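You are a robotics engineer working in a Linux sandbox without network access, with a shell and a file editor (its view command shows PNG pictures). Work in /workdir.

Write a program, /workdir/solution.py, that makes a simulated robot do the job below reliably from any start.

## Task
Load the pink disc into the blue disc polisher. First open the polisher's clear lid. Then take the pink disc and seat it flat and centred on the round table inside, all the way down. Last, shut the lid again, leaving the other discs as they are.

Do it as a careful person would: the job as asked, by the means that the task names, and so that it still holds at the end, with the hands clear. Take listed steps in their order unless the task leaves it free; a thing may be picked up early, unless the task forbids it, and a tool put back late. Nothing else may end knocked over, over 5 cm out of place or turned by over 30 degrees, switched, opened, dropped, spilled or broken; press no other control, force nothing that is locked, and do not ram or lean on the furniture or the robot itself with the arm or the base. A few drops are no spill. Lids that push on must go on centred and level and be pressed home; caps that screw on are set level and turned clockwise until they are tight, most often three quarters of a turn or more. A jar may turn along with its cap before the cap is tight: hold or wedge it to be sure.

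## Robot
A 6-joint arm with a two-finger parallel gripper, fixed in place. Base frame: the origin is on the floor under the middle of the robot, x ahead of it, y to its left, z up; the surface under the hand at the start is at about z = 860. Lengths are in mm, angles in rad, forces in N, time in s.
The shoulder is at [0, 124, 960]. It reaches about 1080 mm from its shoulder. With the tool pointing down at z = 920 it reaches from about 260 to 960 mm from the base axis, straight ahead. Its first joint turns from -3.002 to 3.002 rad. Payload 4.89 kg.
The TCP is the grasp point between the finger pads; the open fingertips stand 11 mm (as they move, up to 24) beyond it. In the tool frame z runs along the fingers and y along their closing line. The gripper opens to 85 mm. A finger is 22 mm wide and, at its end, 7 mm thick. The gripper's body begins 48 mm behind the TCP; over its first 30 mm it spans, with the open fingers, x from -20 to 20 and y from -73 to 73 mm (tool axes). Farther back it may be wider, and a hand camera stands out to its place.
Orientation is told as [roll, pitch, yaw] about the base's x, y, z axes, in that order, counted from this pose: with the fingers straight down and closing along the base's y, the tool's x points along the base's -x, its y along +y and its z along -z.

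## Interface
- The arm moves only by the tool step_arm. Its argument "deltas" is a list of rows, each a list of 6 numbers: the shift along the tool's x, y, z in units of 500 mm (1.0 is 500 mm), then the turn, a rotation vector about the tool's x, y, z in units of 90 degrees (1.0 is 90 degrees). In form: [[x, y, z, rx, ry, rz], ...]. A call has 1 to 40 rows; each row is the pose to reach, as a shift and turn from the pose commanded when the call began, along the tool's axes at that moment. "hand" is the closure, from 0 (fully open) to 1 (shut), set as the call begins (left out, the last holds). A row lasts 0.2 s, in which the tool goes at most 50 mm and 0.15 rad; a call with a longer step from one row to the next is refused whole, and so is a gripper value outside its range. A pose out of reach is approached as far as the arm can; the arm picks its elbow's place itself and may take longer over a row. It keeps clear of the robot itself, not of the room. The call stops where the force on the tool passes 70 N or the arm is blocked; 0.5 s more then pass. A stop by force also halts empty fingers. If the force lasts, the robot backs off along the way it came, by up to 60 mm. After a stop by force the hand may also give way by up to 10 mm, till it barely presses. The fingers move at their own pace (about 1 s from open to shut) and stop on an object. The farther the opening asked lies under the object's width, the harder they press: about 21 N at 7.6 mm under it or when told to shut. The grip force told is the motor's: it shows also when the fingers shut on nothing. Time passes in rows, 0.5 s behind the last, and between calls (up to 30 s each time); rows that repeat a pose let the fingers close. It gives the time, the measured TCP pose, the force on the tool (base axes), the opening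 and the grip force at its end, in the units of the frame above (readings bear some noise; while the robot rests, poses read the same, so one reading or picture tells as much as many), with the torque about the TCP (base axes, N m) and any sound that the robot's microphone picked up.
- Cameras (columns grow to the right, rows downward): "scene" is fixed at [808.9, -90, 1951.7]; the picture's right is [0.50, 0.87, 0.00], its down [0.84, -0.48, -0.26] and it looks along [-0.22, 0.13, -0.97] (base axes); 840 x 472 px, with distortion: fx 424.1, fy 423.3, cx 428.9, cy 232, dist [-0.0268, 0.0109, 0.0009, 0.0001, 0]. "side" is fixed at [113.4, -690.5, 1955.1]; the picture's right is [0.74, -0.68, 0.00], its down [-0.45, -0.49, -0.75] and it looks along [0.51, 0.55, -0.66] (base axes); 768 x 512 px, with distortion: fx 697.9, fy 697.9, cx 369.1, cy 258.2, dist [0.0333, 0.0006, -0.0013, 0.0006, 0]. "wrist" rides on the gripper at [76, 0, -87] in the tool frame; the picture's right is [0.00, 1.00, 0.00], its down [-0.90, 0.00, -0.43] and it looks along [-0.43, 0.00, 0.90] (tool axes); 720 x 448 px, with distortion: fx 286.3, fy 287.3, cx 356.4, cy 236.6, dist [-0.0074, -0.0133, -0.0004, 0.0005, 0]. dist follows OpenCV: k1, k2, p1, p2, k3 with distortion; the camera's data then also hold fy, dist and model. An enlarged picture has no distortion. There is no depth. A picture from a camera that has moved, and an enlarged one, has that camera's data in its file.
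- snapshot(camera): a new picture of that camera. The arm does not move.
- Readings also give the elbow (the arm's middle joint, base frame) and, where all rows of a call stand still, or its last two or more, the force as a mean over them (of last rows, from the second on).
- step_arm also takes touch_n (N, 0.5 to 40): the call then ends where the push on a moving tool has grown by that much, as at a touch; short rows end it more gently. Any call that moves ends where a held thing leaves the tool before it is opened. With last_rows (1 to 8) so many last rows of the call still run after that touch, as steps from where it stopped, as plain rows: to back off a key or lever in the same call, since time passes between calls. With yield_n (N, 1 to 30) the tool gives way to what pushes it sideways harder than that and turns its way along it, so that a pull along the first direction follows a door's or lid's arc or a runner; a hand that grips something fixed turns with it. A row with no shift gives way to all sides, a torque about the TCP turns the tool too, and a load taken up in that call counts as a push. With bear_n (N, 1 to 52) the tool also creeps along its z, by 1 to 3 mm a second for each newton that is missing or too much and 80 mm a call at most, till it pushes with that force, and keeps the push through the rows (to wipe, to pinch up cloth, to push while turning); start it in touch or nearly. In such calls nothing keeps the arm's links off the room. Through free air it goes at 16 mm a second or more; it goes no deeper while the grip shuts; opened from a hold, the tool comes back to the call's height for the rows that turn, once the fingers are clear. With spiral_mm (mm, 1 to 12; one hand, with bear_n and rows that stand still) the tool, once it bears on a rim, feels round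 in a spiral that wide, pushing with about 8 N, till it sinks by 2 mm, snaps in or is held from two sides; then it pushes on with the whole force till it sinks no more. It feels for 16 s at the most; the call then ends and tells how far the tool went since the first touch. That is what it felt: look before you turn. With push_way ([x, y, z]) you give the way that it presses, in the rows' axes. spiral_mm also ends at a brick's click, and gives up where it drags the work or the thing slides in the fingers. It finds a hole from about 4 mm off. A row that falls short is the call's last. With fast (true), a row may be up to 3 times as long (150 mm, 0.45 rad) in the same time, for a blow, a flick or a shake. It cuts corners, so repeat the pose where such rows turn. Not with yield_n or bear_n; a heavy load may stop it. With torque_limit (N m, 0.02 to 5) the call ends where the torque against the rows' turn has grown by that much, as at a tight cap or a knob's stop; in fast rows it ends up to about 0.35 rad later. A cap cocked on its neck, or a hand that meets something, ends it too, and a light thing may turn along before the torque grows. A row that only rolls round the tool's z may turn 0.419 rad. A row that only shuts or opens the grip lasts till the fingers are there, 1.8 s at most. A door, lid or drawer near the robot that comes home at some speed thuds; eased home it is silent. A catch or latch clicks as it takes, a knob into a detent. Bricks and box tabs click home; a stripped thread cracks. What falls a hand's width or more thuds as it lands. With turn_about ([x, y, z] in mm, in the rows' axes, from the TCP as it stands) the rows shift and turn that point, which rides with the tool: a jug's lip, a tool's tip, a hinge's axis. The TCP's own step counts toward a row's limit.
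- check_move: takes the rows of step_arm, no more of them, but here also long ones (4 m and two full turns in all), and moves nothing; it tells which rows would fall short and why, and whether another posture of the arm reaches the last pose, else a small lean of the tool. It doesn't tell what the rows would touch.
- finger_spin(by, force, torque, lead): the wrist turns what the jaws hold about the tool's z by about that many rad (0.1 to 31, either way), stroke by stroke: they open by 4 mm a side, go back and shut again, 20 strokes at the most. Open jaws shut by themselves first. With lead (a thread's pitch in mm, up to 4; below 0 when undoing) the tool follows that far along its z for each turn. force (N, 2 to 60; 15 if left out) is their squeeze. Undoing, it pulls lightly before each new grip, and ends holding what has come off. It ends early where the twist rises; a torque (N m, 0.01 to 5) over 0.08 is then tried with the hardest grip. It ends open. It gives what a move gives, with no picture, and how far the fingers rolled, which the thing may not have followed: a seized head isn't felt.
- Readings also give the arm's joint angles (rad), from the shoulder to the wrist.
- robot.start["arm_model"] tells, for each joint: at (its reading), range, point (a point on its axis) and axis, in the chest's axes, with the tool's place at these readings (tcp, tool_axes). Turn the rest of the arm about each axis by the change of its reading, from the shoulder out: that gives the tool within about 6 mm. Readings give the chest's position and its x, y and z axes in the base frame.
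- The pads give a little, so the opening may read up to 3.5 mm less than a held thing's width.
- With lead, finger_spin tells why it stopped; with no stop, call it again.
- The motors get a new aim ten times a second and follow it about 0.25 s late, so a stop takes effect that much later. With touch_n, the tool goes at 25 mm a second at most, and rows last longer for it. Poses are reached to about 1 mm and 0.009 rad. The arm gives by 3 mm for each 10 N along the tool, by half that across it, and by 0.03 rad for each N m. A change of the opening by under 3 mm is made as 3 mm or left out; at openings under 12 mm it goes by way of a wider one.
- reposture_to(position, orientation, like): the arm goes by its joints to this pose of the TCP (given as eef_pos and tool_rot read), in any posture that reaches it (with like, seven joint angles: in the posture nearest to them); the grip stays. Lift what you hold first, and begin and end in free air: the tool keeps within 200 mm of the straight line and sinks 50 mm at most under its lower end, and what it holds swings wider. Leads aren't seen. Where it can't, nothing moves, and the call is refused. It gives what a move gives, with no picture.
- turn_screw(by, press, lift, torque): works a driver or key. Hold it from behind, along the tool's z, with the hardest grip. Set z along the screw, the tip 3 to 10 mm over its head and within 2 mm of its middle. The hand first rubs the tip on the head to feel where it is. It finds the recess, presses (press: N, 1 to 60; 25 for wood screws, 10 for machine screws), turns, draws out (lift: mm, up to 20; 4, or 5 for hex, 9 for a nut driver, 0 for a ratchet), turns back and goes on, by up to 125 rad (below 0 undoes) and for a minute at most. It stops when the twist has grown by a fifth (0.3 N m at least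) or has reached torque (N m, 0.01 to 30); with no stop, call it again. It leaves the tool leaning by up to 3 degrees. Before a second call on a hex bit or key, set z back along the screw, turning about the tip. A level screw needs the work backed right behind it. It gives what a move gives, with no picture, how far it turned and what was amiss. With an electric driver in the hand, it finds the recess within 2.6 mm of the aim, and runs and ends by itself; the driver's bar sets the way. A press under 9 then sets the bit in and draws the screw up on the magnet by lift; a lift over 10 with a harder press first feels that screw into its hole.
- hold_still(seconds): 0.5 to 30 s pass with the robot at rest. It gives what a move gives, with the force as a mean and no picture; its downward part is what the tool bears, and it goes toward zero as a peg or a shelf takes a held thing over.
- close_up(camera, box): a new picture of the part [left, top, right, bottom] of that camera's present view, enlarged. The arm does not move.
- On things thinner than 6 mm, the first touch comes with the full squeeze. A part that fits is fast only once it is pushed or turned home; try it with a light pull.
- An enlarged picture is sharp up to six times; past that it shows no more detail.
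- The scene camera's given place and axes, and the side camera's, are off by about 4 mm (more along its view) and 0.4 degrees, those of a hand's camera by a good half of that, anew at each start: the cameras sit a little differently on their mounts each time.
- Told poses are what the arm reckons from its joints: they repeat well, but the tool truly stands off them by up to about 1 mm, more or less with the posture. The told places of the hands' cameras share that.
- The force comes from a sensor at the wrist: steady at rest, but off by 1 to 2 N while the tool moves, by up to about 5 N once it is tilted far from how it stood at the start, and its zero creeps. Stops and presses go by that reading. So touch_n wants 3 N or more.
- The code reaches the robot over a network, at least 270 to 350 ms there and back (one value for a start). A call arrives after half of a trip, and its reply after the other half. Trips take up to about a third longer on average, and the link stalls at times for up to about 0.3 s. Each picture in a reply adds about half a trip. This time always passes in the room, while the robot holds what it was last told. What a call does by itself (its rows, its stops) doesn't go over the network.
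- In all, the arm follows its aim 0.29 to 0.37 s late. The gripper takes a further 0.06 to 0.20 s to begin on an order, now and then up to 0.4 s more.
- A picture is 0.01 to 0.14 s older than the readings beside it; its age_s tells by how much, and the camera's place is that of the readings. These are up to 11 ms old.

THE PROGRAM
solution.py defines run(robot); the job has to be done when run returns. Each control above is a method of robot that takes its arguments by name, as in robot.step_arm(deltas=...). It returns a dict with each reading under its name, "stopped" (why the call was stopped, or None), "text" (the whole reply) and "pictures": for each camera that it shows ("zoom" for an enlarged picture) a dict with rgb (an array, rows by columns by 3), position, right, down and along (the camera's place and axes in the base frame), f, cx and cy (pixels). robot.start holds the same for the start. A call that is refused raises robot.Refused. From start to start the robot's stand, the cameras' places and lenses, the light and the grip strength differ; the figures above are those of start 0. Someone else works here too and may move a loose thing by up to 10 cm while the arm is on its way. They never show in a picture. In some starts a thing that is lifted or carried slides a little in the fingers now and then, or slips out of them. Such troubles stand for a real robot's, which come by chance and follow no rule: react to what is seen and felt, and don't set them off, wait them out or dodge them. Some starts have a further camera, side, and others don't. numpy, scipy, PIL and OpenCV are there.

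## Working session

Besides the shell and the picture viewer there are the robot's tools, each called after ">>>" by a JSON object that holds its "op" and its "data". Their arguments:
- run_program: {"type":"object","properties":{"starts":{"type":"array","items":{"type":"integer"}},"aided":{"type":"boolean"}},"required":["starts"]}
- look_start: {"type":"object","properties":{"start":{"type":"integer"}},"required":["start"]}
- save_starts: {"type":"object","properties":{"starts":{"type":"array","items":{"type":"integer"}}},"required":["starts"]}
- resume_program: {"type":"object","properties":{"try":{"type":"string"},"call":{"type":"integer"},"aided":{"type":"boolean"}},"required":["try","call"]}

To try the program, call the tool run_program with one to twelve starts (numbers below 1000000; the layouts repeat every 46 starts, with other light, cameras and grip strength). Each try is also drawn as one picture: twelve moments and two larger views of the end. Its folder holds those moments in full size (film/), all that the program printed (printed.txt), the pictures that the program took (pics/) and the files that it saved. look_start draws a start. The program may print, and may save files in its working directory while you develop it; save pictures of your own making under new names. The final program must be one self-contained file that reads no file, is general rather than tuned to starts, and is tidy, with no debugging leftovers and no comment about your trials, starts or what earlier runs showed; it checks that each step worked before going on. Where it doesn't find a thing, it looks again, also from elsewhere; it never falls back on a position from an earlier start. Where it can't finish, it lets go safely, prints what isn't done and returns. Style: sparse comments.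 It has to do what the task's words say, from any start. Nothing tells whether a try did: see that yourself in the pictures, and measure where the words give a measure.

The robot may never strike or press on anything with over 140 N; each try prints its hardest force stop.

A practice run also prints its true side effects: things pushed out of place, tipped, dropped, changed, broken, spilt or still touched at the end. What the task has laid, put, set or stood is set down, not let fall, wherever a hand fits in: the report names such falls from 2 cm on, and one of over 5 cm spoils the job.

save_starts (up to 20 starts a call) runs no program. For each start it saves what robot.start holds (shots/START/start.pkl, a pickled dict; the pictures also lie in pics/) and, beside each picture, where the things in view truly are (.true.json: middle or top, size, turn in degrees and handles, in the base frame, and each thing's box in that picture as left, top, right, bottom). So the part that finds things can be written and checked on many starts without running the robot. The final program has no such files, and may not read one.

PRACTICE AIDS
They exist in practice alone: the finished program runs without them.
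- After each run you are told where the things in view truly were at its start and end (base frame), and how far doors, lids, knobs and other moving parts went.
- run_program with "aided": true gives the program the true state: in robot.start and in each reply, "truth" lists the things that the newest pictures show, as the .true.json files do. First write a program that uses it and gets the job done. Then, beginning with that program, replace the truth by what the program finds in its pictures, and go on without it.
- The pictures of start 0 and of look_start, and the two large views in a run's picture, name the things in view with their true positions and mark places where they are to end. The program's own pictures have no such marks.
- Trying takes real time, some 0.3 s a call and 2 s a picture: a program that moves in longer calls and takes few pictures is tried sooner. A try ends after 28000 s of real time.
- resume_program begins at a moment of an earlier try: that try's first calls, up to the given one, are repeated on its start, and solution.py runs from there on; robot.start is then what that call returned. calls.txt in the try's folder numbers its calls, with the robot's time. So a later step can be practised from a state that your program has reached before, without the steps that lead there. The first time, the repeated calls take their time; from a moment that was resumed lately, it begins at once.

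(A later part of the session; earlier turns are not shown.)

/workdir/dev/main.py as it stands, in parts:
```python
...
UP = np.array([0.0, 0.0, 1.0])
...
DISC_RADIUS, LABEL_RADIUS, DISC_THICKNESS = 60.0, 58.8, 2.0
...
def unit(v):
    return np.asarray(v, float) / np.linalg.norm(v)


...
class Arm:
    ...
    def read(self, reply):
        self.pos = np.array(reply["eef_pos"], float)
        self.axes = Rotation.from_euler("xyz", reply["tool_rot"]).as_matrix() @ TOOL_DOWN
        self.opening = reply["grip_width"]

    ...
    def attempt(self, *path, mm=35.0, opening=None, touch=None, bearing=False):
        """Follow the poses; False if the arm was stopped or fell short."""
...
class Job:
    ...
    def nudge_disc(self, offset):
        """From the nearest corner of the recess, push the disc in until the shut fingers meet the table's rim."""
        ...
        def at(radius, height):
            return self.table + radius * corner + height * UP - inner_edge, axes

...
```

```bash
cd /workdir/dev; ls; wc -l main.py; cat main.py | sed -n 1,420p
```

```text
e1.py
e10.py
e2.py
e3.py
e4.py
e5.py
e6.py
e7.py
e8.py
e9.py
exp_n2.py
exp_n3.py
exp_nudge.py
hook.py
hook_bias.py
hook_drop.py
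hook_move.py
hook_ov.py
hook_views.py
ik.py
lib.py
main.py
main_v1.py
main_v2.py
main_v3.py
main_v4.py
main_v5.py
main_v6.py
main_v7.py
mont.py
ortho.py
set.pkl
t2.py
t3.py
t4.py
t_4041.py
t_5017.py
t_blue.py
t_cast.py
t_cast2.py
t_diff.py
t_ext.py
t_floor.py
t_look.py
t_margin.py
t_off.py
t_offline.py
t_ov.py
t_set.py
t_spot.py
t_tab.py
vis0.py
797 main.py
"""Open the disc polisher, lay the pink disc on its table and shut the lid."""
import cv2
import numpy as np
from scipy.optimize import least_squares
from scipy.spatial.transform import Rotation

UP = np.array([0.0, 0.0, 1.0])
TOOL_DOWN = np.diag([-1.0, 1.0, -1.0])
CAMERA_OUT = 76.0
# The dark gripper's tint in lamplight, and the offset that makes sRGB values scale with the light.
GRIPPER_TINT, SRGB_OFFSET = np.array([1.1, 1.0, 0.9]), 14.0

BENCH_Z = 860.0
TRAVEL_Z, TRAVEL_REACH = BENCH_Z + 300, 820.0

# The polisher; places are (towards its back, up) from the middle of the table's top.
BODY_LENGTH, BODY_WIDTH, BODY_MIDDLE = 230.0, 190.0, -20.0
TABLE_Z, TABLE_RADIUS, RECESS_HALF = BENCH_Z + 57, 62.0, 68.0
HINGE, BAR = (79.0, 20.0), (-64.0, 49.0)
KEY_Z, KEY_BEARING = TABLE_Z + 24, 155.2
LID_OPEN = 97.0

DISC_RADIUS, LABEL_RADIUS, DISC_THICKNESS = 60.0, 58.8, 2.0
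SLOT_FLOOR_Z, RACK_TOP_Z = BENCH_Z + 6, BENCH_Z + 40
# A disc's foot and lean: in a slot, upright on the rack, or against either neighbour.
RESTS = ((SLOT_FLOOR_Z, 0.0), (RACK_TOP_Z, 0.0), (RACK_TOP_Z - 4, 0.52), (RACK_TOP_Z - 4, -0.52))
DEEP_GRIP, RIM_GRIPS = 42.0, (80.0, 76.0, 72.0)
LIFT_Z = RACK_TOP_Z + 226
CENTRED, TOLERATED = 2.3, 4.0


class Trouble(Exception):
    """A step did not work."""


# ---------------------------------------------------------------- geometry

def unit(v):
    return np.asarray(v, float) / np.linalg.norm(v)


def level(v):
    return unit([v[0], v[1], 0.0])


def tilted(start, towards, degrees):
    return start * np.cos(np.radians(degrees)) + towards * np.sin(np.radians(degrees))


def tool_axes(fingers, camera_side):
    z = unit(fingers)
    x = unit(camera_side - z * (camera_side @ z))
    return np.column_stack([x, np.cross(z, x), z])


def fingertip(opening):
    """How far the fingertips stand beyond the TCP at this opening."""
    return np.sqrt(57.15 ** 2 - (opening / 2 - 5.3) ** 2) - 32.9


def has_tipped(normal):
    return abs(normal[2]) > 0.2


def along_disc(normal, lean):
    """Tool axes in a standing disc's plane, with the fingers leaning sideways."""
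    side = np.cross(UP, level(normal))
    down = np.cross(side, normal) if has_tipped(normal) else -UP
    return tool_axes(tilted(down, side, lean), side)


def close_views(centre, normal, lean):
    axes = along_disc(normal, lean)
    return [(centre + axes @ [-20, ahead, -above], axes) for ahead, above in ((110, 150), (35, 118))]


def grasp_path(centre, normal, lean, depth):
    """Poses clear of the disc, on it, half drawn out, upright above its foot, and over its neighbours."""
    axes, upright = along_disc(normal, lean), along_disc(level(normal), lean)
    side, _, down = along_disc(normal, 0).T
    pos = centre - depth * axes[:, 2]
    high = np.r_[(centre + DISC_RADIUS * down - depth * upright[:, 2])[:2], LIFT_Z - 50]
    top = high + 50 * (UP - np.sign(side @ centre) * side)
    return (pos - (117 - depth) * down, axes), (pos, axes), (pos + 50 * UP, axes), (high, upright), (top, upright)


def yaw_and_lean(axes):
    turn = Rotation.from_matrix(axes @ TOOL_DOWN)
    q = turn.as_quat(canonical=True)
    yaw = 2 * np.arctan2(q[2], q[3])
    return yaw, (Rotation.from_rotvec(-yaw * UP) * turn).as_rotvec()


def between(start, end, mm, rad):
    """Poses up to end, in steps of at most this size; the yaw never passes the wrist's stop."""
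    (yaw0, lean0), (yaw1, lean1) = yaw_and_lean(start[1]), yaw_and_lean(end[1])
    angle = np.hypot(yaw1 - yaw0, np.linalg.norm(lean1 - lean0))
    count = max(1, int(np.ceil(max(np.linalg.norm(end[0] - start[0]) / mm, angle / rad))))
    for k in np.arange(1, count + 1) / count:
        turn = (Rotation.from_rotvec((yaw0 + k * (yaw1 - yaw0)) * UP)
                * Rotation.from_rotvec(lean0 + k * (lean1 - lean0)))
        yield start[0] + k * (end[0] - start[0]), turn.as_matrix() @ TOOL_DOWN


# ---------------------------------------------------------------- arm

class Arm:
    def __init__(self, robot):
        self.robot = robot
        self.camera_error = np.zeros(3)
        self.colour_gains = white_balance(robot.start["pictures"]["wrist"])
        self.read(robot.start)
        self.aim = self.pos, self.axes

    def read(self, reply):
        self.pos = np.array(reply["eef_pos"], float)
        self.axes = Rotation.from_euler("xyz", reply["tool_rot"]).as_matrix() @ TOOL_DOWN
        self.opening = reply["grip_width"]

    def deltas(self, rows):
        """Poses as the robot takes them; a turn runs on past half a circle instead of flipping."""
        (pos, axes), deltas, last = self.aim, [], np.zeros(3)
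        for row_pos, row_axes in rows:
            turn = Rotation.from_matrix(axes.T @ row_axes).as_rotvec()
            if np.linalg.norm(turn - last) > np.pi:
                turn = turn - 2 * np.pi * unit(turn)
            deltas.append(np.r_[axes.T @ (row_pos - pos) / 500, turn / (np.pi / 2)].tolist())
            last = turn
        return deltas

    def rows(self, path, mm, rad=0.12):
        rows = [self.aim]
        for pose in path:
            rows += between(rows[-1], pose, mm, rad)
        return rows[1:]

    def attempt(self, *path, mm=35.0, opening=None, touch=None, bearing=False):
        """Follow the poses; False if the arm was stopped or fell short."""
        options = {}
        if opening is not None:
            options["hand"] = float(np.clip(1 - opening / 85, 0, 1))
        if touch is not None:
            options["touch_n"] = touch
        rows = self.rows(path, mm)
        batch = 20 if touch is None else 40
        for i in range(0, len(rows), batch):
            part = rows[i:i + batch]
            reply = self.robot.step_arm(deltas=self.deltas(part), **options)
            self.read(reply)
            pos, axes = part[-1]
            if reply["stopped"] or np.linalg.norm(self.pos - pos) > 7:
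                self.aim = self.pos, self.axes
                return False
            if not bearing:
                # Moves are relative, so draw the reckoned aim towards the readings.
                gap = Rotation.from_matrix(self.axes @ axes.T).as_rotvec()
                pos, axes = (pos + self.pos) / 2, Rotation.from_rotvec(gap / 2).as_matrix() @ axes
            self.aim = pos, axes
        return True

    def move(self, *path, **options):
        if not self.attempt(*path, **options):
            raise Trouble("the arm was stopped on its way")

    def feel(self, pose, mm, touch):
        """Go towards a pose; True if something is met on the way, twice at one place."""
        met = np.full(3, np.inf)
        for _ in range(4):
            if self.attempt(pose, mm=mm, touch=touch):
                return False
            if np.linalg.norm(self.pos - met) < 2:
                break
            met, mm = self.pos, min(mm, 2)
        return True

    def grip(self, opening, bearing=False):
        self.attempt(self.aim, opening=opening, bearing=bearing)

    def travel(self, pos, axes, opening=None):
        """Go to a pose by way of a height that clears the bench's things."""
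        here, now = self.aim
        height = max(TRAVEL_Z, pos[2])
        path = [(np.r_[pos[:2], height], axes), (pos, axes)]
        if here[2] < TRAVEL_Z - 10:
            drawn_in = here[:2] * min(1, TRAVEL_REACH / np.linalg.norm(here[:2]))
            upright = Rotation.from_rotvec(yaw_and_lean(now)[0] * UP).as_matrix() @ TOOL_DOWN
            path.insert(0, (np.r_[drawn_in, TRAVEL_Z], upright))
        self.move(*path, opening=opening)

    def reaches(self, *path):
        reply = self.robot.check_move(deltas=self.deltas(self.rows(path, np.inf, rad=1.5)))
        return "every row is in reach" in reply["text"]

    def corrected(self, pic):
        """A hand camera's picture without its colour cast and the error of its place."""
        return dict(pic, rgb=(pic["rgb"] + SRGB_OFFSET) * self.colour_gains - SRGB_OFFSET,
                    position=pic["position"] + self.axes @ self.camera_error, tool=self.axes)

    def picture(self):
        return self.corrected(self.robot.snapshot(camera="wrist")["pictures"]["wrist"])

    def close_up(self, pixel, half):
        box = [int(v) for v in (*(pixel - half), *(pixel + half))]
        return self.corrected(self.robot.close_up(camera="wrist", box=box)["pictures"]["zoom"])


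# ---------------------------------------------------------------- vision

def lens(pic):
    matrix = np.array([[pic["f"], 0, pic["cx"]], [0, pic.get("fy", pic["f"]), pic["cy"]], [0, 0, 1]])
    dist = pic.get("dist")
    return matrix, np.zeros(5) if dist is None else np.asarray(dist, float)


def camera_axes(pic):
    return np.column_stack([pic["right"], pic["down"], pic["along"]])


def project(pic, points):
    """Pixels of these points; those far out of view come out negative."""
    matrix, (k1, k2, p1, p2, k3) = lens(pic)
    local = (points - pic["position"]) @ camera_axes(pic)
    seen = local[..., 2] > 0.5 * np.linalg.norm(local, axis=-1)
    depth = np.where(seen, local[..., 2], np.inf)
    x, y = local[..., 0] / depth, local[..., 1] / depth
    r = x * x + y * y
    gain = 1 + r * (k1 + r * (k2 + r * k3))
    x, y = (x * gain + 2 * p1 * x * y + p2 * (r + 2 * x * x),
            y * gain + p1 * (r + 2 * y * y) + 2 * p2 * x * y)
    pixels = np.stack([x, y], -1) * matrix.diagonal()[:2] + matrix[:2, 2]
    return np.where(seen[..., None], pixels, -9)


def undistort(pic, pixels):
    return cv2.undistortPoints(np.asarray(pixels, float).reshape(-1, 1, 2), *lens(pic))[:, 0]


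def at_height(pic, pixel, z):
    ray = camera_axes(pic) @ np.r_[undistort(pic, pixel)[0], 1]
    return pic["position"] + ray * (z - pic["position"][2]) / min(ray[2], -1e-3)


def white_balance(pic):
    """Channel gains from the gripper, which fills the lower edge of the hand camera's picture."""
    band = np.asarray(pic["rgb"][-60:], float).reshape(-1, 3)
    grey = band[band.max(1) <= np.median(band.max(1))].mean(0) + SRGB_OFFSET
    return GRIPPER_TINT * grey.mean() / grey


def colour_mask(pic, colour):
    r, g, b = np.moveaxis(cv2.GaussianBlur(np.asarray(pic["rgb"], np.float32), (0, 0), 0.7), 2, 0)
    if colour == "blue":
        mask = (b > 1.08 * r + 3) & (b > 1.05 * g)
    elif colour == "green":
        mask = (g > 1.2 * r + 5) & (g > 1.15 * b + 5)
    elif colour == "yellow":
        mask = (g - b > 0.22 * r + 4) & (g > 0.68 * r) & (r > 0.8 * g)
    else:
        mask = (r - g > 0.2 * r + 8) & (b - g > -0.05 * r) & (r > 1.12 * b)
    return mask.astype(np.uint8)


def blobs(mask, least):
    """The pixels of each connected patch, largest first."""
    count, labels, stats, _ = cv2.connectedComponentsWithStats(mask)
    order = 1 + np.argsort(-stats[1:, cv2.CC_STAT_AREA])
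    return [np.argwhere(labels == i)[:, ::-1] for i in order[:8] if stats[i, cv2.CC_STAT_AREA] >= least]


def mask_near(pic, colour, centre, radius):
    """A colour's mask within the image of a ball."""
    eye = centre - pic["position"]
    right = unit(np.cross(eye, pic["down"]))
    down = unit(np.cross(eye, right))
    pixels = project(pic, np.array([centre + radius * tilted(right, down, a) for a in range(0, 360, 15)]))
    pixels = pixels[(pixels != -9).any(1)].astype(np.int32)
    ball = np.zeros(pic["rgb"].shape[:2], np.uint8)
    if len(pixels) > 2:
        cv2.fillConvexPoly(ball, cv2.convexHull(pixels), 1)
    return ball & colour_mask(pic, colour)


def patch_near(pic, colour, centre, radius, least=150, gap=1):
    mask = cv2.morphologyEx(mask_near(pic, colour, centre, radius), cv2.MORPH_OPEN, np.ones((3, 3)))
    found = blobs(cv2.morphologyEx(mask, cv2.MORPH_CLOSE, np.ones((1, gap))), least)
    if not found:
        return None
    # Leave out the dim glow that a coloured thing throws on its surroundings.
    brightness = pic["rgb"][found[0][:, 1], found[0][:, 0]].max(1)
    return found[0][brightness > 0.3 * np.percentile(brightness, 80)]


def plan_view(pic, colour, middle, half, step):
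    """A colour's mask mapped onto a level square, and that square's points."""
    span = np.arange(-half, half + step / 2, step)
    x, y = np.meshgrid(span, span)
    points = middle + np.stack([x, y, 0 * x], -1)
    pixels = project(pic, points).astype(np.float32)
    mask = colour_mask(pic, colour).astype(np.float32)
    return cv2.remap(mask, pixels[..., 0], pixels[..., 1], cv2.INTER_LINEAR), points


def spot_polisher(pic):
    """The rough middle and backward direction of the blue case, or None."""
    view, points = plan_view(pic, "blue", np.array([300, 0, TABLE_Z + 8]), 800, 5)
    x, y = np.meshgrid(np.arange(-190, 191, 5.0), np.arange(-190, 191, 5.0))
    best, found = 0.4, None
    for yaw in np.radians(np.arange(0, 360, 6)):
        along, across = x * np.cos(yaw) + y * np.sin(yaw), y * np.cos(yaw) - x * np.sin(yaw)
        outside = np.maximum(abs(along) - BODY_LENGTH / 2, abs(across) - BODY_WIDTH / 2)
        deck = (outside < 0) & (np.maximum(abs(along + BODY_MIDDLE), abs(across)) > RECESS_HALF + 10)
        around = (outside > 10) & (outside < 45)
        kernel = (deck / deck.sum() - 0.7 * around / around.sum()).astype(np.float32)
        score = cv2.filter2D(view, -1, kernel, borderType=cv2.BORDER_CONSTANT)
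        peak = np.unravel_index(score.argmax(), score.shape)
        if score[peak] > best:
            best, found = score[peak], (points[peak], np.array([np.cos(yaw), np.sin(yaw), 0]))
    return found


def measure_polisher(pic, near):
    """Middle and backward direction of the case from above; the green key marks its front."""
    middle, half = np.r_[near[:2], TABLE_Z + 8], 220
    view, _ = plan_view(pic, "blue", middle, half, 1)
    case = blobs(cv2.morphologyEx((view > 0.5).astype(np.uint8), cv2.MORPH_OPEN, np.ones((3, 3))), 5000)
    if not case:
        return None
    corners = cv2.boxPoints(cv2.minAreaRect(case[0].astype(np.float32))) - half
    short, long = sorted([corners[1] - corners[0], corners[2] - corners[1]], key=np.linalg.norm)
    if abs(np.linalg.norm(long) - BODY_LENGTH) > 18 or abs(np.linalg.norm(short) - BODY_WIDTH) > 18:
        return None
    centre, back = np.r_[corners.mean(0), 0], level(long)
    view, _ = plan_view(pic, "green", middle, half, 1)
    for patch in blobs((view > 0.5).astype(np.uint8), 100):
        key = np.r_[patch.mean(0) - half, 0] - centre
        if 70 < abs(key @ back) < 112 and 30 < abs(np.cross(key, back)[2]) < 75:
            return middle + centre, -np.sign(key @ back) * back
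    return None


def outline(pic, pixels):
    """A patch's outline, as the camera's place and the normals of planes that touch it."""
    hull = cv2.convexHull(pixels.astype(np.int32))[:, 0]
    angles = np.linspace(0, 2 * np.pi, 60, endpoint=False)
    ways = np.column_stack([np.cos(angles), np.sin(angles)])
    reach = undistort(pic, hull) @ ways.T
    ends = hull[reach.argmax(0)]
    inside = ((ends > 1) & (ends < np.array(pic["rgb"].shape[1::-1]) - 2)).all(1)
    normals = np.column_stack([ways, -reach.max(0)])[inside] @ camera_axes(pic).T
    return pic["position"], normals / np.linalg.norm(normals, axis=1, keepdims=True)


def overhang(view, centre, normal, radius):
    """How far a circle sticks out through each plane of an outline."""
    eye, planes = view
    return planes @ (centre - eye) + radius * np.sqrt(np.maximum(1 - (planes @ normal) ** 2, 1e-9))


def fit_standing(views, near, normal):
    """Centre, label normal and fit quality of a partly hidden disc, in the likeliest of its rests."""
    def pose(p):
        return p[:3], tilted(np.array([np.cos(p[3]), np.sin(p[3]), 0]), UP, np.degrees(p[4]))

    def misses(p):
        return np.concatenate([overhang(view, *pose(p), LABEL_RADIUS) for view in views])

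    def residuals(p, scale, foot, lean):
        miss = misses(p)
        # Where the disc is hidden it sticks out of its outline, which must cost little.
        miss = np.where(miss > 0, scale * np.tanh(miss / scale), miss / np.sqrt(1 + abs(miss) / 2))
        return np.r_[miss, (p[2] - DISC_RADIUS * np.cos(p[4]) - foot) / 2, (p[3] - yaw) * 2, (p[4] - lean) * 10]

    yaw, fits = np.arctan2(normal[1], normal[0]), []
    for foot, lean in RESTS:
        fit = np.r_[near[:2], foot + DISC_RADIUS * np.cos(lean), yaw, lean]
        for scale in (8, 3, 1.2):
            fit = least_squares(residuals, fit, args=(scale, foot, lean), x_scale=[1, 1, 1, 0.02, 0.02]).x
        centre, face = pose(fit)
        faces_us = all(face @ (eye - centre) > 0 for eye, _ in views)
        quality = faces_us * np.mean(abs(misses(fit)) < 1.5)
        fits.append((centre, face, quality if foot == SLOT_FLOOR_Z else 0.9 * quality))
    return max(fits, key=lambda fit: fit[2])


def fit_lying(view, centre, radius):
    """Centre of a circle that lies flat at the height of the given one, else None."""
    fit = least_squares(lambda p: overhang(view, p, UP, radius), centre, loss="soft_l1", f_scale=0.5)
    if np.median(abs(fit.fun)) > 1 or abs(fit.x[2] - centre[2]) > 11:
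        return None
    eye = view[0]
    return eye + (fit.x - eye) * (centre[2] - eye[2]) / (fit.x[2] - eye[2])


def fit_offset(pic, near):
    """How far the lying disc is from the table's middle, by the rim that shows around it."""
    label = patch_near(pic, "pink", near, 80)
    if label is None:
        return None
    rim = np.argwhere(cv2.morphologyEx(mask_near(pic, "yellow", near, 74), cv2.MORPH_OPEN, np.ones((2, 2))))
    disc, both = outline(pic, label), outline(pic, np.vstack([label, rim[:, ::-1]]))

    def residuals(p):
        centre, table = p[:3], p[:3] - np.r_[p[3:], DISC_THICKNESS]
        outer = np.maximum(overhang(both, table, UP, TABLE_RADIUS), overhang(both, centre, UP, LABEL_RADIUS))
        return np.r_[overhang(disc, centre, UP, LABEL_RADIUS), outer]

    return np.r_[least_squares(residuals, np.r_[near, 0, 0], loss="soft_l1", f_scale=0.3).x[3:], 0]


# ---------------------------------------------------------------- the job

class Job:
    def __init__(self, robot):
        self.robot = robot
        self.arm = Arm(robot)
        self.table = self.back = self.left = None
        self.lid_angle = 0.0
        self.grasp = None
        self.disc_taken = False
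```

```bash
cd /workdir/dev; cat main.py | sed -n 420,800p; echo ------; cat hook.py; echo ------; cat exp_n2.py
```

```text
    # ---- finding the polisher

    def place_polisher(self, table, back):
        self.table, self.back = np.r_[table[:2], TABLE_Z], level(back)
        self.left = np.cross(UP, self.back)

    def overviews(self):
        yield from self.robot.start["pictures"].values()
        for bearing in (0, 45, -45):
            out = tilted(np.array([1.0, 0, 0]), np.array([0, 1.0, 0]), bearing)
            self.arm.travel(500 * out + UP * (TRAVEL_Z + 130), tool_axes(-UP, -out), opening=85)
            yield self.robot.snapshot(camera="scene")["pictures"]["scene"]
            yield self.arm.picture()

    def view_polisher(self, middle, back):
        """Look from opposite sides; the mean of two views is free of the hand camera's error."""
        centred = False
        for turn in (-1, 1, -1, 1, -1):
            side = turn * np.cross(UP, back)
            pose = np.r_[middle[:2], TRAVEL_Z] - 36 * side, tool_axes(-UP, side)
            if not self.arm.reaches(pose):
                return False
            self.arm.travel(*pose, opening=85)
            found = measure_polisher(self.arm.picture(), middle)
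            if found is None:
                return False
            shift = np.linalg.norm((found[0] - middle)[:2])
            if centred and shift < 18:
                back = unit(back + found[1])
                self.place_polisher((middle + found[0]) / 2 - BODY_MIDDLE * back, back)
                return True
            (middle, back), centred = found, shift < 30
        return False

    def find_polisher(self):
        for pic in self.overviews():
            rough = spot_polisher(pic)
            if rough is not None and self.view_polisher(*rough):
                return
        raise Trouble("the polisher was not found")

    def measure_table(self):
        """Views from opposite sides give the table's middle and the hand camera's own error."""
        arm, looks = self.arm, []
        for side in (self.left, -self.left):
            axes = tool_axes(-UP, side)
            clear = self.table - 60 * self.back + 190 * UP, axes
            arm.move(clear, (self.table + 125 * UP - (CAMERA_OUT - 30) * side, axes))
            pic = arm.picture()
            arm.move(clear)
            patch = patch_near(pic, "yellow", self.table, 110, least=3000)
            if patch is None:
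                raise Trouble("the table is not in sight")
            looks.append((pic["tool"], *outline(pic, patch)))

        def residuals(p):
            return np.concatenate([overhang((eye + axes @ p[2:], planes), np.r_[p[:2], TABLE_Z], UP, TABLE_RADIUS)
                                   for axes, eye, planes in looks])

        fit = least_squares(residuals, np.r_[self.table[:2], 0, 0, 0], loss="soft_l1", f_scale=0.5)
        if np.median(abs(fit.fun)) > 1.2 or np.linalg.norm(fit.x[2:]) > 14:
            raise Trouble("the table could not be measured")
        self.place_polisher(fit.x, self.back)
        arm.camera_error = arm.camera_error + fit.x[2:]

    def look_inside(self, colour, opening=None):
        """A picture of the table or of the disc lying flat on it, and that thing's middle; else None.

        If it is farther off than the recess allows, the polisher has been moved."""
        radius, height, play = (TABLE_RADIUS, 0, 4) if colour == "yellow" else (LABEL_RADIUS, DISC_THICKNESS, 12)
        guess, corner = self.table, self.left - self.back
        for side in (corner, corner, -self.back, self.left):
            self.arm.move((guess + 217 * UP, tool_axes(-UP, side)), opening=opening)
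            pic = self.arm.picture()
            patch = patch_near(pic, colour, guess, 170, least=1500, gap=11)
            if patch is None:
                continue
            seen = at_height(pic, patch.mean(0), TABLE_Z)
            centre = fit_lying(outline(pic, patch), seen + height * UP, radius)
            if np.linalg.norm(seen - guess) > 20:
                guess = seen
            elif centre is not None:
                break
        else:
            return None
        if np.linalg.norm((centre - self.table)[:2]) > play:
            key = patch_near(pic, "green", centre, 160, least=60)
            if key is None:
                raise Trouble("the polisher has been moved")
            spoke = level(at_height(pic, key.mean(0), KEY_Z) - centre)
            self.place_polisher(centre, tilted(spoke, np.cross(spoke, UP), KEY_BEARING))
        return pic, centre

    # ---- the lid

    def at_bar(self, angle, away=0.0):
        """The hand on the lid's bar, which rolls in the pads. Its sideways lean saves reach."""
        swing = Rotation.from_rotvec(np.radians(angle) * self.left)
        bar = (self.table + HINGE[0] * self.back + HINGE[1] * UP
               + swing.apply((BAR[0] - HINGE[0]) * self.back + (BAR[1] - HINGE[1]) * UP))
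        fingers = tilted(tilted(self.back, -UP, 55 + 0.37 * angle), -self.left, 28)
        return bar - (14 + away) * fingers, tool_axes(fingers, self.left)

    def before_lid(self):
        pos, axes = self.at_bar(self.lid_angle, 45)
        return np.r_[(pos - 130 * self.back)[:2], max(pos[2], TRAVEL_Z - 40)], axes

    def angle_in_hand(self):
        spoke = self.arm.pos + 14 * self.arm.axes[:, 2] - self.table - HINGE[0] * self.back - HINGE[1] * UP
        shut = np.arctan2(BAR[1] - HINGE[1], HINGE[0] - BAR[0])
        return max(np.degrees(np.arctan2(spoke[2], -spoke @ self.back) - shut), 0)

    def has_bar(self):
        return 5 < self.arm.opening < 11.5

    def leave_bar(self, angle):
        self.arm.grip(21, bearing=True)
        self.arm.move(self.at_bar(angle, 45), mm=10)

    def take_bar(self):
        arm = self.arm
        arm.move(self.before_lid(), self.at_bar(self.lid_angle, 45), opening=21)
        for angle in self.lid_angle + np.array([0, 3, -4, -8] if self.lid_angle > 8 else [0]):
            arm.move(self.at_bar(angle, 40))
            if not arm.feel(self.at_bar(angle), mm=5, touch=6):
                arm.grip(4, bearing=True)
                if self.has_bar():
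                    self.lid_angle = angle
                    return
            self.leave_bar(angle)
        arm.move(self.before_lid())
        raise Trouble("the lid's handle could not be gripped")

    def turn_lid(self, end, tolerance):
        arm = self.arm
        self.take_bar()
        angles = np.linspace(self.lid_angle, max(end, 3), int(abs(end - self.lid_angle) / 3) + 2)[1:]
        if arm.attempt(*map(self.at_bar, angles), bearing=True) and end == 0:
            arm.attempt(self.at_bar(0), self.at_bar(-3), mm=0.8, touch=6, bearing=True)
        held, self.lid_angle = self.has_bar(), self.angle_in_hand()
        self.leave_bar(self.lid_angle)
        arm.move(self.before_lid())
        if not held or abs(self.lid_angle - end) > tolerance:
            raise Trouble("the lid did not follow the hand")

    def open_lid(self):
        if self.lid_angle < 5:
            self.find_polisher()
        if self.lid_angle < LID_OPEN - 6:
            self.turn_lid(LID_OPEN, 6)
        self.measure_table()

    def shut_lid(self):
        if self.lid_angle > LID_OPEN - 6 and self.look_inside("pink") is None:
            raise Trouble("the pink disc is no longer seen on the table")
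        self.turn_lid(0, 2)

    # ---- taking the disc

    def search_disc(self):
        """Rough poses of pink discs, seen from the bench's front."""
        for across, ahead, lower, pitch in ((-220, -300, 0, 10), (-220, -330, 80, 45), (-50, -380, 0, 10),
                                            (-380, -380, 0, 10), (150, -280, 0, 10)):
            pose = (np.r_[(self.table + across * self.left + ahead * self.back)[:2], TRAVEL_Z - lower],
                    tool_axes(tilted(-UP, self.back, pitch), -self.back))
            if not self.arm.reaches(pose):
                continue
            self.arm.travel(*pose, opening=24)
            pic = self.arm.picture()
            for patch in blobs(colour_mask(pic, "pink"), 400):
                near = at_height(pic, patch.mean(0), RACK_TOP_Z + 60)
                if np.linalg.norm(near[:2]) > 1100:
                    continue
                centre, normal, quality = fit_standing([outline(pic, patch)], near, -self.back)
                if quality > 0.3 and np.linalg.norm(centre - near) < 110:
                    yield centre, normal

    def grasp_lean(self, centre, normal):
        """The least sideways lean of the fingers that brings the disc's faces within reach, or None."""
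        if abs(normal[2]) > 0.7:
            return None
        outwards = centre + 4 * level(centre)
        depth = RIM_GRIPS[0] if has_tipped(normal) else DEEP_GRIP
        for lean in np.sign(np.cross(UP, normal) @ centre) * np.array([0, 15, 30]):
            if self.arm.reaches(*close_views(outwards, normal, lean), *grasp_path(outwards, normal, lean, depth)):
                return lean
        return None

    def locate_disc(self, centre, normal):
        """The disc's pose from two close views, the last just before the grasp; None if unsure."""
        views = []
        for _ in range(6):
            lean = self.grasp_lean(centre, normal)
            if lean is None:
                return None
            self.arm.move(close_views(centre, normal, lean)[len(views)])
            pic = self.arm.picture()
            patch = patch_near(pic, "pink", centre, 150)
            if patch is None:
                return None
            views.append(outline(pic, patch))
            guess = centre
            centre, normal, quality = fit_standing(views, guess, normal)
            if quality < 0.35 or np.linalg.norm(centre - guess) > 15:
                views = []
            elif len(views) == 2:
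                return centre - normal * DISC_THICKNESS / 2, normal, lean
        return None

    def holds_disc(self):
        return 0.5 < self.arm.opening < 2.8

    def grip_disc(self, centre, normal, lean):
        """Grip the disc by its faces. One that leans on its neighbour offers only its rim."""
        arm, depths = self.arm, RIM_GRIPS
        if not has_tipped(normal):
            # The fingers stand it upright in its slot.
            centre, depths = centre + level(normal) * normal[2] * 35, [DEEP_GRIP]
        paths = [grasp_path(centre, normal, lean, depth) for depth in depths]
        arm.move(paths[0][0], opening=24)
        for path in paths:
            if arm.feel(path[1], mm=5, touch=5) and np.linalg.norm(arm.pos - path[1][0]) > 8:
                break
            arm.grip(0)
            if self.holds_disc():
                self.grasp = path
                return True
            empty = arm.opening < 1
            arm.grip(24)
            if not empty:
                break
        arm.move(paths[0][0], mm=15)
        return False

    def draw_disc(self):
        arm = self.arm
        _, _, half_out, high, top = self.grasp
        lifted = arm.attempt(half_out, mm=12) and self.holds_disc() and arm.attempt(high, top, mm=25)
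        if not self.holds_disc():
            arm.grip(24)
            arm.attempt(high, top, mm=15)
            return False
        if not lifted:
            raise Trouble("the pink disc could not be drawn out")
        return True

    def take_disc(self):
        for centre, normal in self.search_disc():
            found = self.locate_disc(centre, normal)
            if found is not None:
                return self.grip_disc(*found) and self.draw_disc()
        raise Trouble("the pink disc was not found")

    # ---- laying the disc in

    def lay_disc(self):
        """Stand the disc on the table, tip it, and let it down on the lower finger.

        The hand cannot lie level in the recess, but one finger fits into a corner of it."""
        arm = self.arm
        if self.look_inside("yellow") is None:
            raise Trouble("the table is not in sight")
        inward = unit(self.back + self.left)
        side = np.cross(UP, inward)

        def fingers(pitch):
            return tilted(inward, -UP, pitch)

        def by_rim(forward, height, pitch, length):
            rim = self.table + forward * inward + height * UP
            return rim - length * fingers(pitch), tool_axes(fingers(pitch), side)

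        def by_finger(forward, height, pitch, opening):
            axes = tool_axes(fingers(pitch), side)
            tip = self.table + forward * inward + height * UP
            return tip - fingertip(opening) * axes[:, 2] + opening / 2 * axes[:, 1], axes

        # The disc may have slid in the fingers: the touch tells how far it stands out.
        longest = 2 * DISC_RADIUS + fingertip(0)
        arm.move(by_rim(10, 4, 90, longest))
        if not (arm.feel(by_rim(10, -15, 90, DEEP_GRIP + DISC_RADIUS), mm=2, touch=4) and self.holds_disc()):
            raise Trouble("the pink disc was not felt on the table")
        length = arm.pos[2] - TABLE_Z

        landing, pitch = 55.5, 45.0
        tipping = [by_rim(10 + (landing - 10) * k, 3, 90 + (pitch - 90) * k, length)
                   for k in np.linspace(0, 1, 11)]
        arm.attempt(*tipping, by_rim(landing, 1.2, pitch, length))
        arm.grip(8)

        def under_rim(slope, pitch, overlap, opening):
            tip = (np.array([landing, 0]) + 2 * DISC_RADIUS * tilted(np.array([-1, 0]), np.array([0, 1]), slope)
                   + overlap * tilted(np.array([1, 0]), np.array([0, -1]), pitch))
            return by_finger(*tip, pitch, opening)

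        overlap = min(14.0, longest - length)
        arm.move(under_rim(pitch - 2, pitch, overlap, 8), mm=5)
        arm.grip(32)
        arm.move(under_rim(25, 47, overlap, 32), under_rim(15, 50, overlap, 32),
                 by_finger(-57, 9, 58, 32), by_finger(-59.7, 3.5, 72, 32), mm=4)
        arm.move(by_finger(-66, 3.5, 72, 32), mm=2)
        arm.move(by_finger(-72, 30, 72, 32), by_rim(0, 0, 90, 125))

    def disc_offset(self):
        """How far the disc lies from the table's middle; None unless it lies flat on it."""
        seen = self.look_inside("pink", opening=32)
        if seen is None:
            return None
        pic, centre = seen
        return fit_offset(self.arm.close_up(project(pic, centre), 80), centre)

    def nudge_disc(self, offset):
        """From the nearest corner of the recess, push the disc in until the shut fingers meet the table's rim."""
        arm = self.arm
        corners = [unit(a * self.back + b * self.left) for a in (1, -1) for b in (1, -1)]
        corner = max(corners, key=lambda c: c @ offset)
        side = np.cross(UP, corner)
        axes = tool_axes(tilted(-UP, corner, 20), -side * np.sign(side @ self.back))
        inner_edge = fingertip(0) * axes[:, 2] - 7 * tilted(corner, UP, 20)

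        def at(radius, height):
            return self.table + radius * corner + height * UP - inner_edge, axes

        start = min(DISC_RADIUS + offset @ corner + 4, 69)
        arm.move(at(30, 90), at(start, 25), opening=0)
        arm.feel(at(start, -2), mm=3, touch=4)
        arm.attempt(at(DISC_RADIUS, -2), mm=0.7, touch=5)
        arm.move(at(start, 2), mm=2)
        arm.move(at(start, 30), at(30, 90))

    def load_disc(self):
        offset = self.disc_offset() if self.disc_taken else None
        if offset is None:
            if not any(self.take_disc() for _ in range(6)):
                raise Trouble("the pink disc could not be taken")
            self.disc_taken = True
            self.lay_disc()
            offset = self.disc_offset()
        for _ in range(3):
            if offset is None or np.linalg.norm(offset) < CENTRED:
                break
            self.nudge_disc(offset)
            offset = self.disc_offset()
        if offset is None:
            raise Trouble("the pink disc does not lie flat on the table")
        if np.linalg.norm(offset) > TOLERATED:
            raise Trouble("the pink disc lies off the table's middle")

    def let_go(self):
        """Put a held disc back where it came from, open the hand and draw it clear."""
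        arm = self.arm
        if self.grasp is not None and self.holds_disc():
            _, (pos, axes), _, high, top = self.grasp
            if np.linalg.norm((arm.pos - pos)[:2]) > 60:
                arm.attempt((np.r_[arm.pos[:2], LIFT_Z], arm.axes), top)
            arm.attempt(high)
            arm.feel((pos - 3 * UP, axes), mm=3, touch=4)
        arm.grip(max(arm.opening, 24))
        if arm.pos[2] < TRAVEL_Z - 60:
            arm.attempt((arm.pos - 45 * arm.axes[:, 2], arm.axes), mm=10)
            arm.attempt((np.r_[arm.pos[:2], max(arm.pos[2], TRAVEL_Z - 60)], arm.axes))


def run(robot):
    job = Job(robot)
    steps = [("open the lid", job.open_lid), ("seat the pink disc", job.load_disc), ("shut the lid", job.shut_lid)]
    for index, (_, step) in enumerate(steps):
        for _ in range(3):
            try:
                step()
                break
            except (Trouble, robot.Refused) as trouble:
                reason = str(trouble)
                job.let_go()
        else:
            print(f"Not done: {', '.join(name for name, _ in steps[index:])} ({reason}).")
            return
------


# ---- development hook
import builtins as _b, inspect as _i, pickle as _pk
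np.set_printoptions(precision=1, suppress=True, linewidth=200)
def _log(*a):
    with open('log.txt','a') as f: _b.print(*a,file=f)
class _Proxy:
    def __init__(s,r): s.r=r; s.start=r.start; s.Refused=r.Refused; s.n=0
    def __getattr__(s,name):
        def call(**kw):
            rep=getattr(s.r,name)(**kw); s.n+=1
            who=[f.function for f in _i.stack()[1:6] if f.function not in('attempt','feel','close_up','move','grip','travel','picture','reaches','wrapped')][0]
            if name=='step_arm':
                _log(s.n,who,rep['t'],np.array(rep['eef_pos']),'f',np.array(rep['force']),'w',rep['grip_width'],'q6',rep['joint angles'][-1],(rep['stopped'] or '')[:70],[l for l in rep['text'].split('\n') if 'sound' in l or 'hear' in l or 'short' in l] or '')
            elif name=='check_move':
                if 'every row' not in rep['text']: _log(s.n,who,rep['text'][:300])
            elif 'truth' in rep and rep['truth']:
                _log(s.n,who,'truth',[(t['centre'],t.get('tilt'),t.get('yaw')) for t in rep['truth'] if t['name']=='disc'][:1],[t['now'] for t in rep['truth'] if t['name']=='disc polisher lid'])
            return rep
        return call
def _wrap(f,name,extra=None):
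    def wrapped(*a,**k):
        r=f(*a,**k); _log('   >>',name,r,extra(a[0]) if extra else ''); return r
    return wrapped
fit_standing=_wrap(fit_standing,'fit_standing'); measure_polisher=_wrap(measure_polisher,'measure_polisher')
Job.measure_table=_wrap(Job.measure_table,'measure_table',lambda j:(j.table,j.arm.camera_error))
Job.view_polisher=_wrap(Job.view_polisher,'view_polisher',lambda j:(j.table,np.degrees(np.arctan2(j.back[1],j.back[0])) if j.back is not None else 0))
for _n in ('disc_offset','grip_disc','draw_disc','lay_disc','take_bar','let_go','grasp_lean'): setattr(Job,_n,_wrap(getattr(Job,_n),_n))
for _n in ('turn_lid',): setattr(Job,_n,_wrap(getattr(Job,_n),_n,lambda j:j.lid_angle))
_ti=Trouble.__init__
def _tinit(s,*a): _ti(s,*a); _log('   !! Trouble',*a)
Trouble.__init__=_tinit
fit_lying=_wrap(fit_lying,'fit_lying')
_run=run
def run(robot): _run(_Proxy(robot))
------

def white_balance(pic): return np.array([0.997, 0.994, 1.01])
def run(robot):
    r=_Proxy(robot); r.start=dict(robot.hold_still(seconds=0.5),pictures={'wrist':None}); job=Job(r); arm=job.arm
    job.place_polisher(np.array([713.88,118.7]),np.array([0.7052,0.709,0.])); arm.camera_error=np.array([-.06,-.65,-1.24])
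    off=job.disc_offset()
    for _ in range(2):
        job.nudge_disc(off); off=job.disc_offset()
```

```bash
cd /workdir/dev; python - <<'E'
s=open('main.py').read()
old=s[s.index('    def nudge_disc(self, offset):'):s.index('        side = np.cross(UP, corner)\n')]
new='''    def nudge_disc(self, offset):
        """Push the disc in from the nearest corner of the recess; a second push goes on by what is left."""
        arm = self.arm
        signs = np.sign(offset @ self.back), np.sign(offset @ self.left)
        corner = unit(signs[0] * self.back + signs[1] * self.left)
        end = self.push_ends[signs] - 0.8 * offset @ corner if signs in self.push_ends else DISC_RADIUS - 1.5
        self.push_ends[signs] = end = max(end, DISC_RADIUS - 7)
'''
s=s.replace(old,new)
s=s.replace("arm.attempt(at(DISC_RADIUS, -2), mm=0.7, touch=5)","arm.attempt(at(end, -2), mm=0.7, touch=6)")
s=s.replace("        self.disc_taken = False\n","        self.disc_taken = False\n        self.push_ends = {}\n")
open('main.py','w').write(s)
E
diff main.py main_v7.py; cat main.py hook.py exp_n2.py > ../solution.py; cat hook_bias.py
```

```text
420d419
<         self.push_ends = {}
734c733
<         """Push the disc in from the nearest corner of the recess; a second push goes on by what is left."""
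---
>         """From the nearest corner of the recess, push the disc in until the shut fingers meet the table's rim."""
736,739c735,736
<         signs = np.sign(offset @ self.back), np.sign(offset @ self.left)
<         corner = unit(signs[0] * self.back + signs[1] * self.left)
<         end = self.push_ends[signs] - 0.8 * offset @ corner if signs in self.push_ends else DISC_RADIUS - 1.5
<         self.push_ends[signs] = end = max(end, DISC_RADIUS - 7)
---
>         corners = [unit(a * self.back + b * self.left) for a in (1, -1) for b in (1, -1)]
>         corner = max(corners, key=lambda c: c @ offset)
750c747
<         arm.attempt(at(end, -2), mm=0.7, touch=6)
---
>         arm.attempt(at(DISC_RADIUS, -2), mm=0.7, touch=5)

# ---- experiment: the disc is laid off the middle
_lay=Job.lay_disc
def _biased(self):
    true=self.table.copy(); rs=np.random.RandomState(int(abs(true[0])*1000)%100000); a=rs.uniform(0,6.28); b=3.2*np.array([np.cos(a),np.sin(a),0])
    look=self.look_inside
    def shifted(*x,**k):
        r=look(*x,**k); self.table=self.table+b; return r
    self.look_inside=shifted
    try: _lay(self)
    finally: del self.look_inside; self.table=self.table-b; _log('BIAS',b)
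Job.lay_disc=_biased
```

>>> {"op": "resume_program", "data": {"try": "048_start5017", "call": 53}}

```text
start 5017: the program ran to its end; ended at 146 s after 20 calls; force stops 0; side effects: none; picture: runs/052_start5017/film.png
truly, at the start (base frame, mm): disc polisher lid middle [712.0, 118.0, 940.0], turned to -0.0 degrees (shut 0.0, open 100.0); disc middle [797.0, -193.0, 926.0], turned -45.0 degrees; disc polisher well top [714.0, 120.0, 917.0], turned -45.0 degrees; disc middle [734.0, -256.0, 926.0], turned -45.0 degrees
truly, at the end (base frame, mm): disc polisher lid middle [778.0, 185.0, 1019.0], turned to 96.3 degrees (shut 0.0, open 100.0); disc middle [715.0, 117.0, 918.0], turned 180.0 degrees; disc polisher well top [714.0, 120.0, 917.0], turned -45.0 degrees; disc polisher table middle [714.0, 120.0, 914.0], turned to -0.1 degrees (shut 0.0, open 360.0); disc polisher clean key middle [673.0, 9.0, 939.0], slid to -0.0 (shut 0.0, open 3.0); disc polisher repair key middle [602.0, 79.0, 939.0], slid to -0.0 (shut 0.0, open 3.0); disc polisher middle [700.0, 106.0, 897.0], turned -45.0 degrees; disc copier verify key middle [471.0, 216.0, 1037.0], slid to -0.0 (shut 0.0, open 3.0); disc polisher plug middle [914.0, 222.0, 955.0], turned -45.0 degrees; disc polisher cord middle [865.0, 202.0, 876.0]; disc copier middle [530.0, 332.0, 980.0], turned -45.0 degrees; disc copier upper tray middle [481.0, 283.0, 968.0], slid to 0.0 (shut 0.0, open 150.0); disc copier plug middle [716.0, 420.0, 955.0], turned -45.0 degrees; disc copier copy key middle [414.0, 273.0, 1037.0], slid to -0.0 (shut 0.0, open 3.0); disc middle [861.0, -129.0, 926.0], turned -45.0 degrees; disc middle [829.0, -161.0, 926.0], turned -45.0 degrees
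truly, parts that move: disc polisher lid turns from 0 (shut) to 100 (open) degrees: -0 at the start, -0 to 96.3 on the way, 96.3 at the end; disc polisher table turns from 0 (shut) to 360 (open) degrees: 0.3 at the start, -0.1 to 0.4 on the way, -0.1 at the end; disc polisher clean key slides from 0 (shut) to 3 (open) mm: -0 at the start, -0 to -0 on the way, -0 at the end; disc polisher repair key slides from 0 (shut) to 3 (open) mm: -0 at the start, -0 to -0 on the way, -0 at the end; disc copier verify key slides from 0 (shut) to 3 (open) mm: -0 at the start, -0 to -0 on the way, -0 at the end; disc copier upper tray slides from 0 (shut) to 150 (open) mm: 0 at the start, 0 to 0 on the way, 0 at the end; disc copier copy key slides from 0 (shut) to 3 (open) mm: -0 at the start, -0 to -0 on the way, -0 at the end; transfer bench third top drawer slides from 0 (shut) to 400 (open) mm: 0 at the start, 0 to 0 on the way, 0 at the end
```

```bash
cd /workdir; cut -c1-200 runs/052_start5017/log.txt
```

```text
1 look_inside 110.7 [ 714.3  118.2 1133.7] f [-0.4  0.  -0.5] w 31.9 q6 -0.021  
   >> fit_lying [714.2 113.8 919. ] 
   >> disc_offset [ 0.7 -5.2  0. ] 
4 nudge_disc 114.1 [714.3  51.7 967.4] f [ 0.1 -0.1  0.2] w 0.0 q6 0.0  
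5 nudge_disc 117.1 [714.9  50.9 939.6] f [0.1 0.5 0.2] w 0.0 q6 0.0  
6 nudge_disc 121.3 [714.3  60.7 941.3] f [ 0.1 -1.8  2.5] w 0.0 q6 0.012  
7 nudge_disc 123.5 [713.2  51.9 943.2] f [ 0.2  0.4 -0.1] w 0.0 q6 -0.003  
8 nudge_disc 125.3 [ 714.2   90.4 1031.5] f [ 0.1 -0.5 -0.9] w 0.0 q6 0.059  
9 look_inside 127.1 [ 714.5  118.9 1134. ] f [ 0.4 -0.3 -0.3] w 31.9 q6 -0.026  
   >> fit_lying [714.4 114.  919. ] 
   >> disc_offset [ 0.5 -4.8  0. ] 
12 nudge_disc 130.5 [713.5  51.7 967. ] f [-0.2  0.5 -0.5] w 0.0 q6 -0.003  
13 nudge_disc 133.5 [713.5  51.7 939.8] f [0.2 0.1 0.5] w 0.0 q6 -0.003  
14 nudge_disc 138.7 [714.   65.3 941.3] f [-0.7 -2.5  3.5] w 0.0 q6 0.021  
15 nudge_disc 141.3 [714.   52.3 943.7] f [-0.3  0.8  0.1] w 0.0 q6 -0.002  
16 nudge_disc 143.1 [ 713.7   90.5 1031.4] f [-0.2  0.1  0.2] w 0.0 q6 0.068  
17 look_inside 144.9 [ 713.7  118.4 1133.6] f [ 0.3 -0.2 -0.2] w 31.9 q6 -0.024  
   >> fit_lying [714.3 114.9 919. ] 
   >> disc_offset [ 0.4 -4.   0. ] 
```

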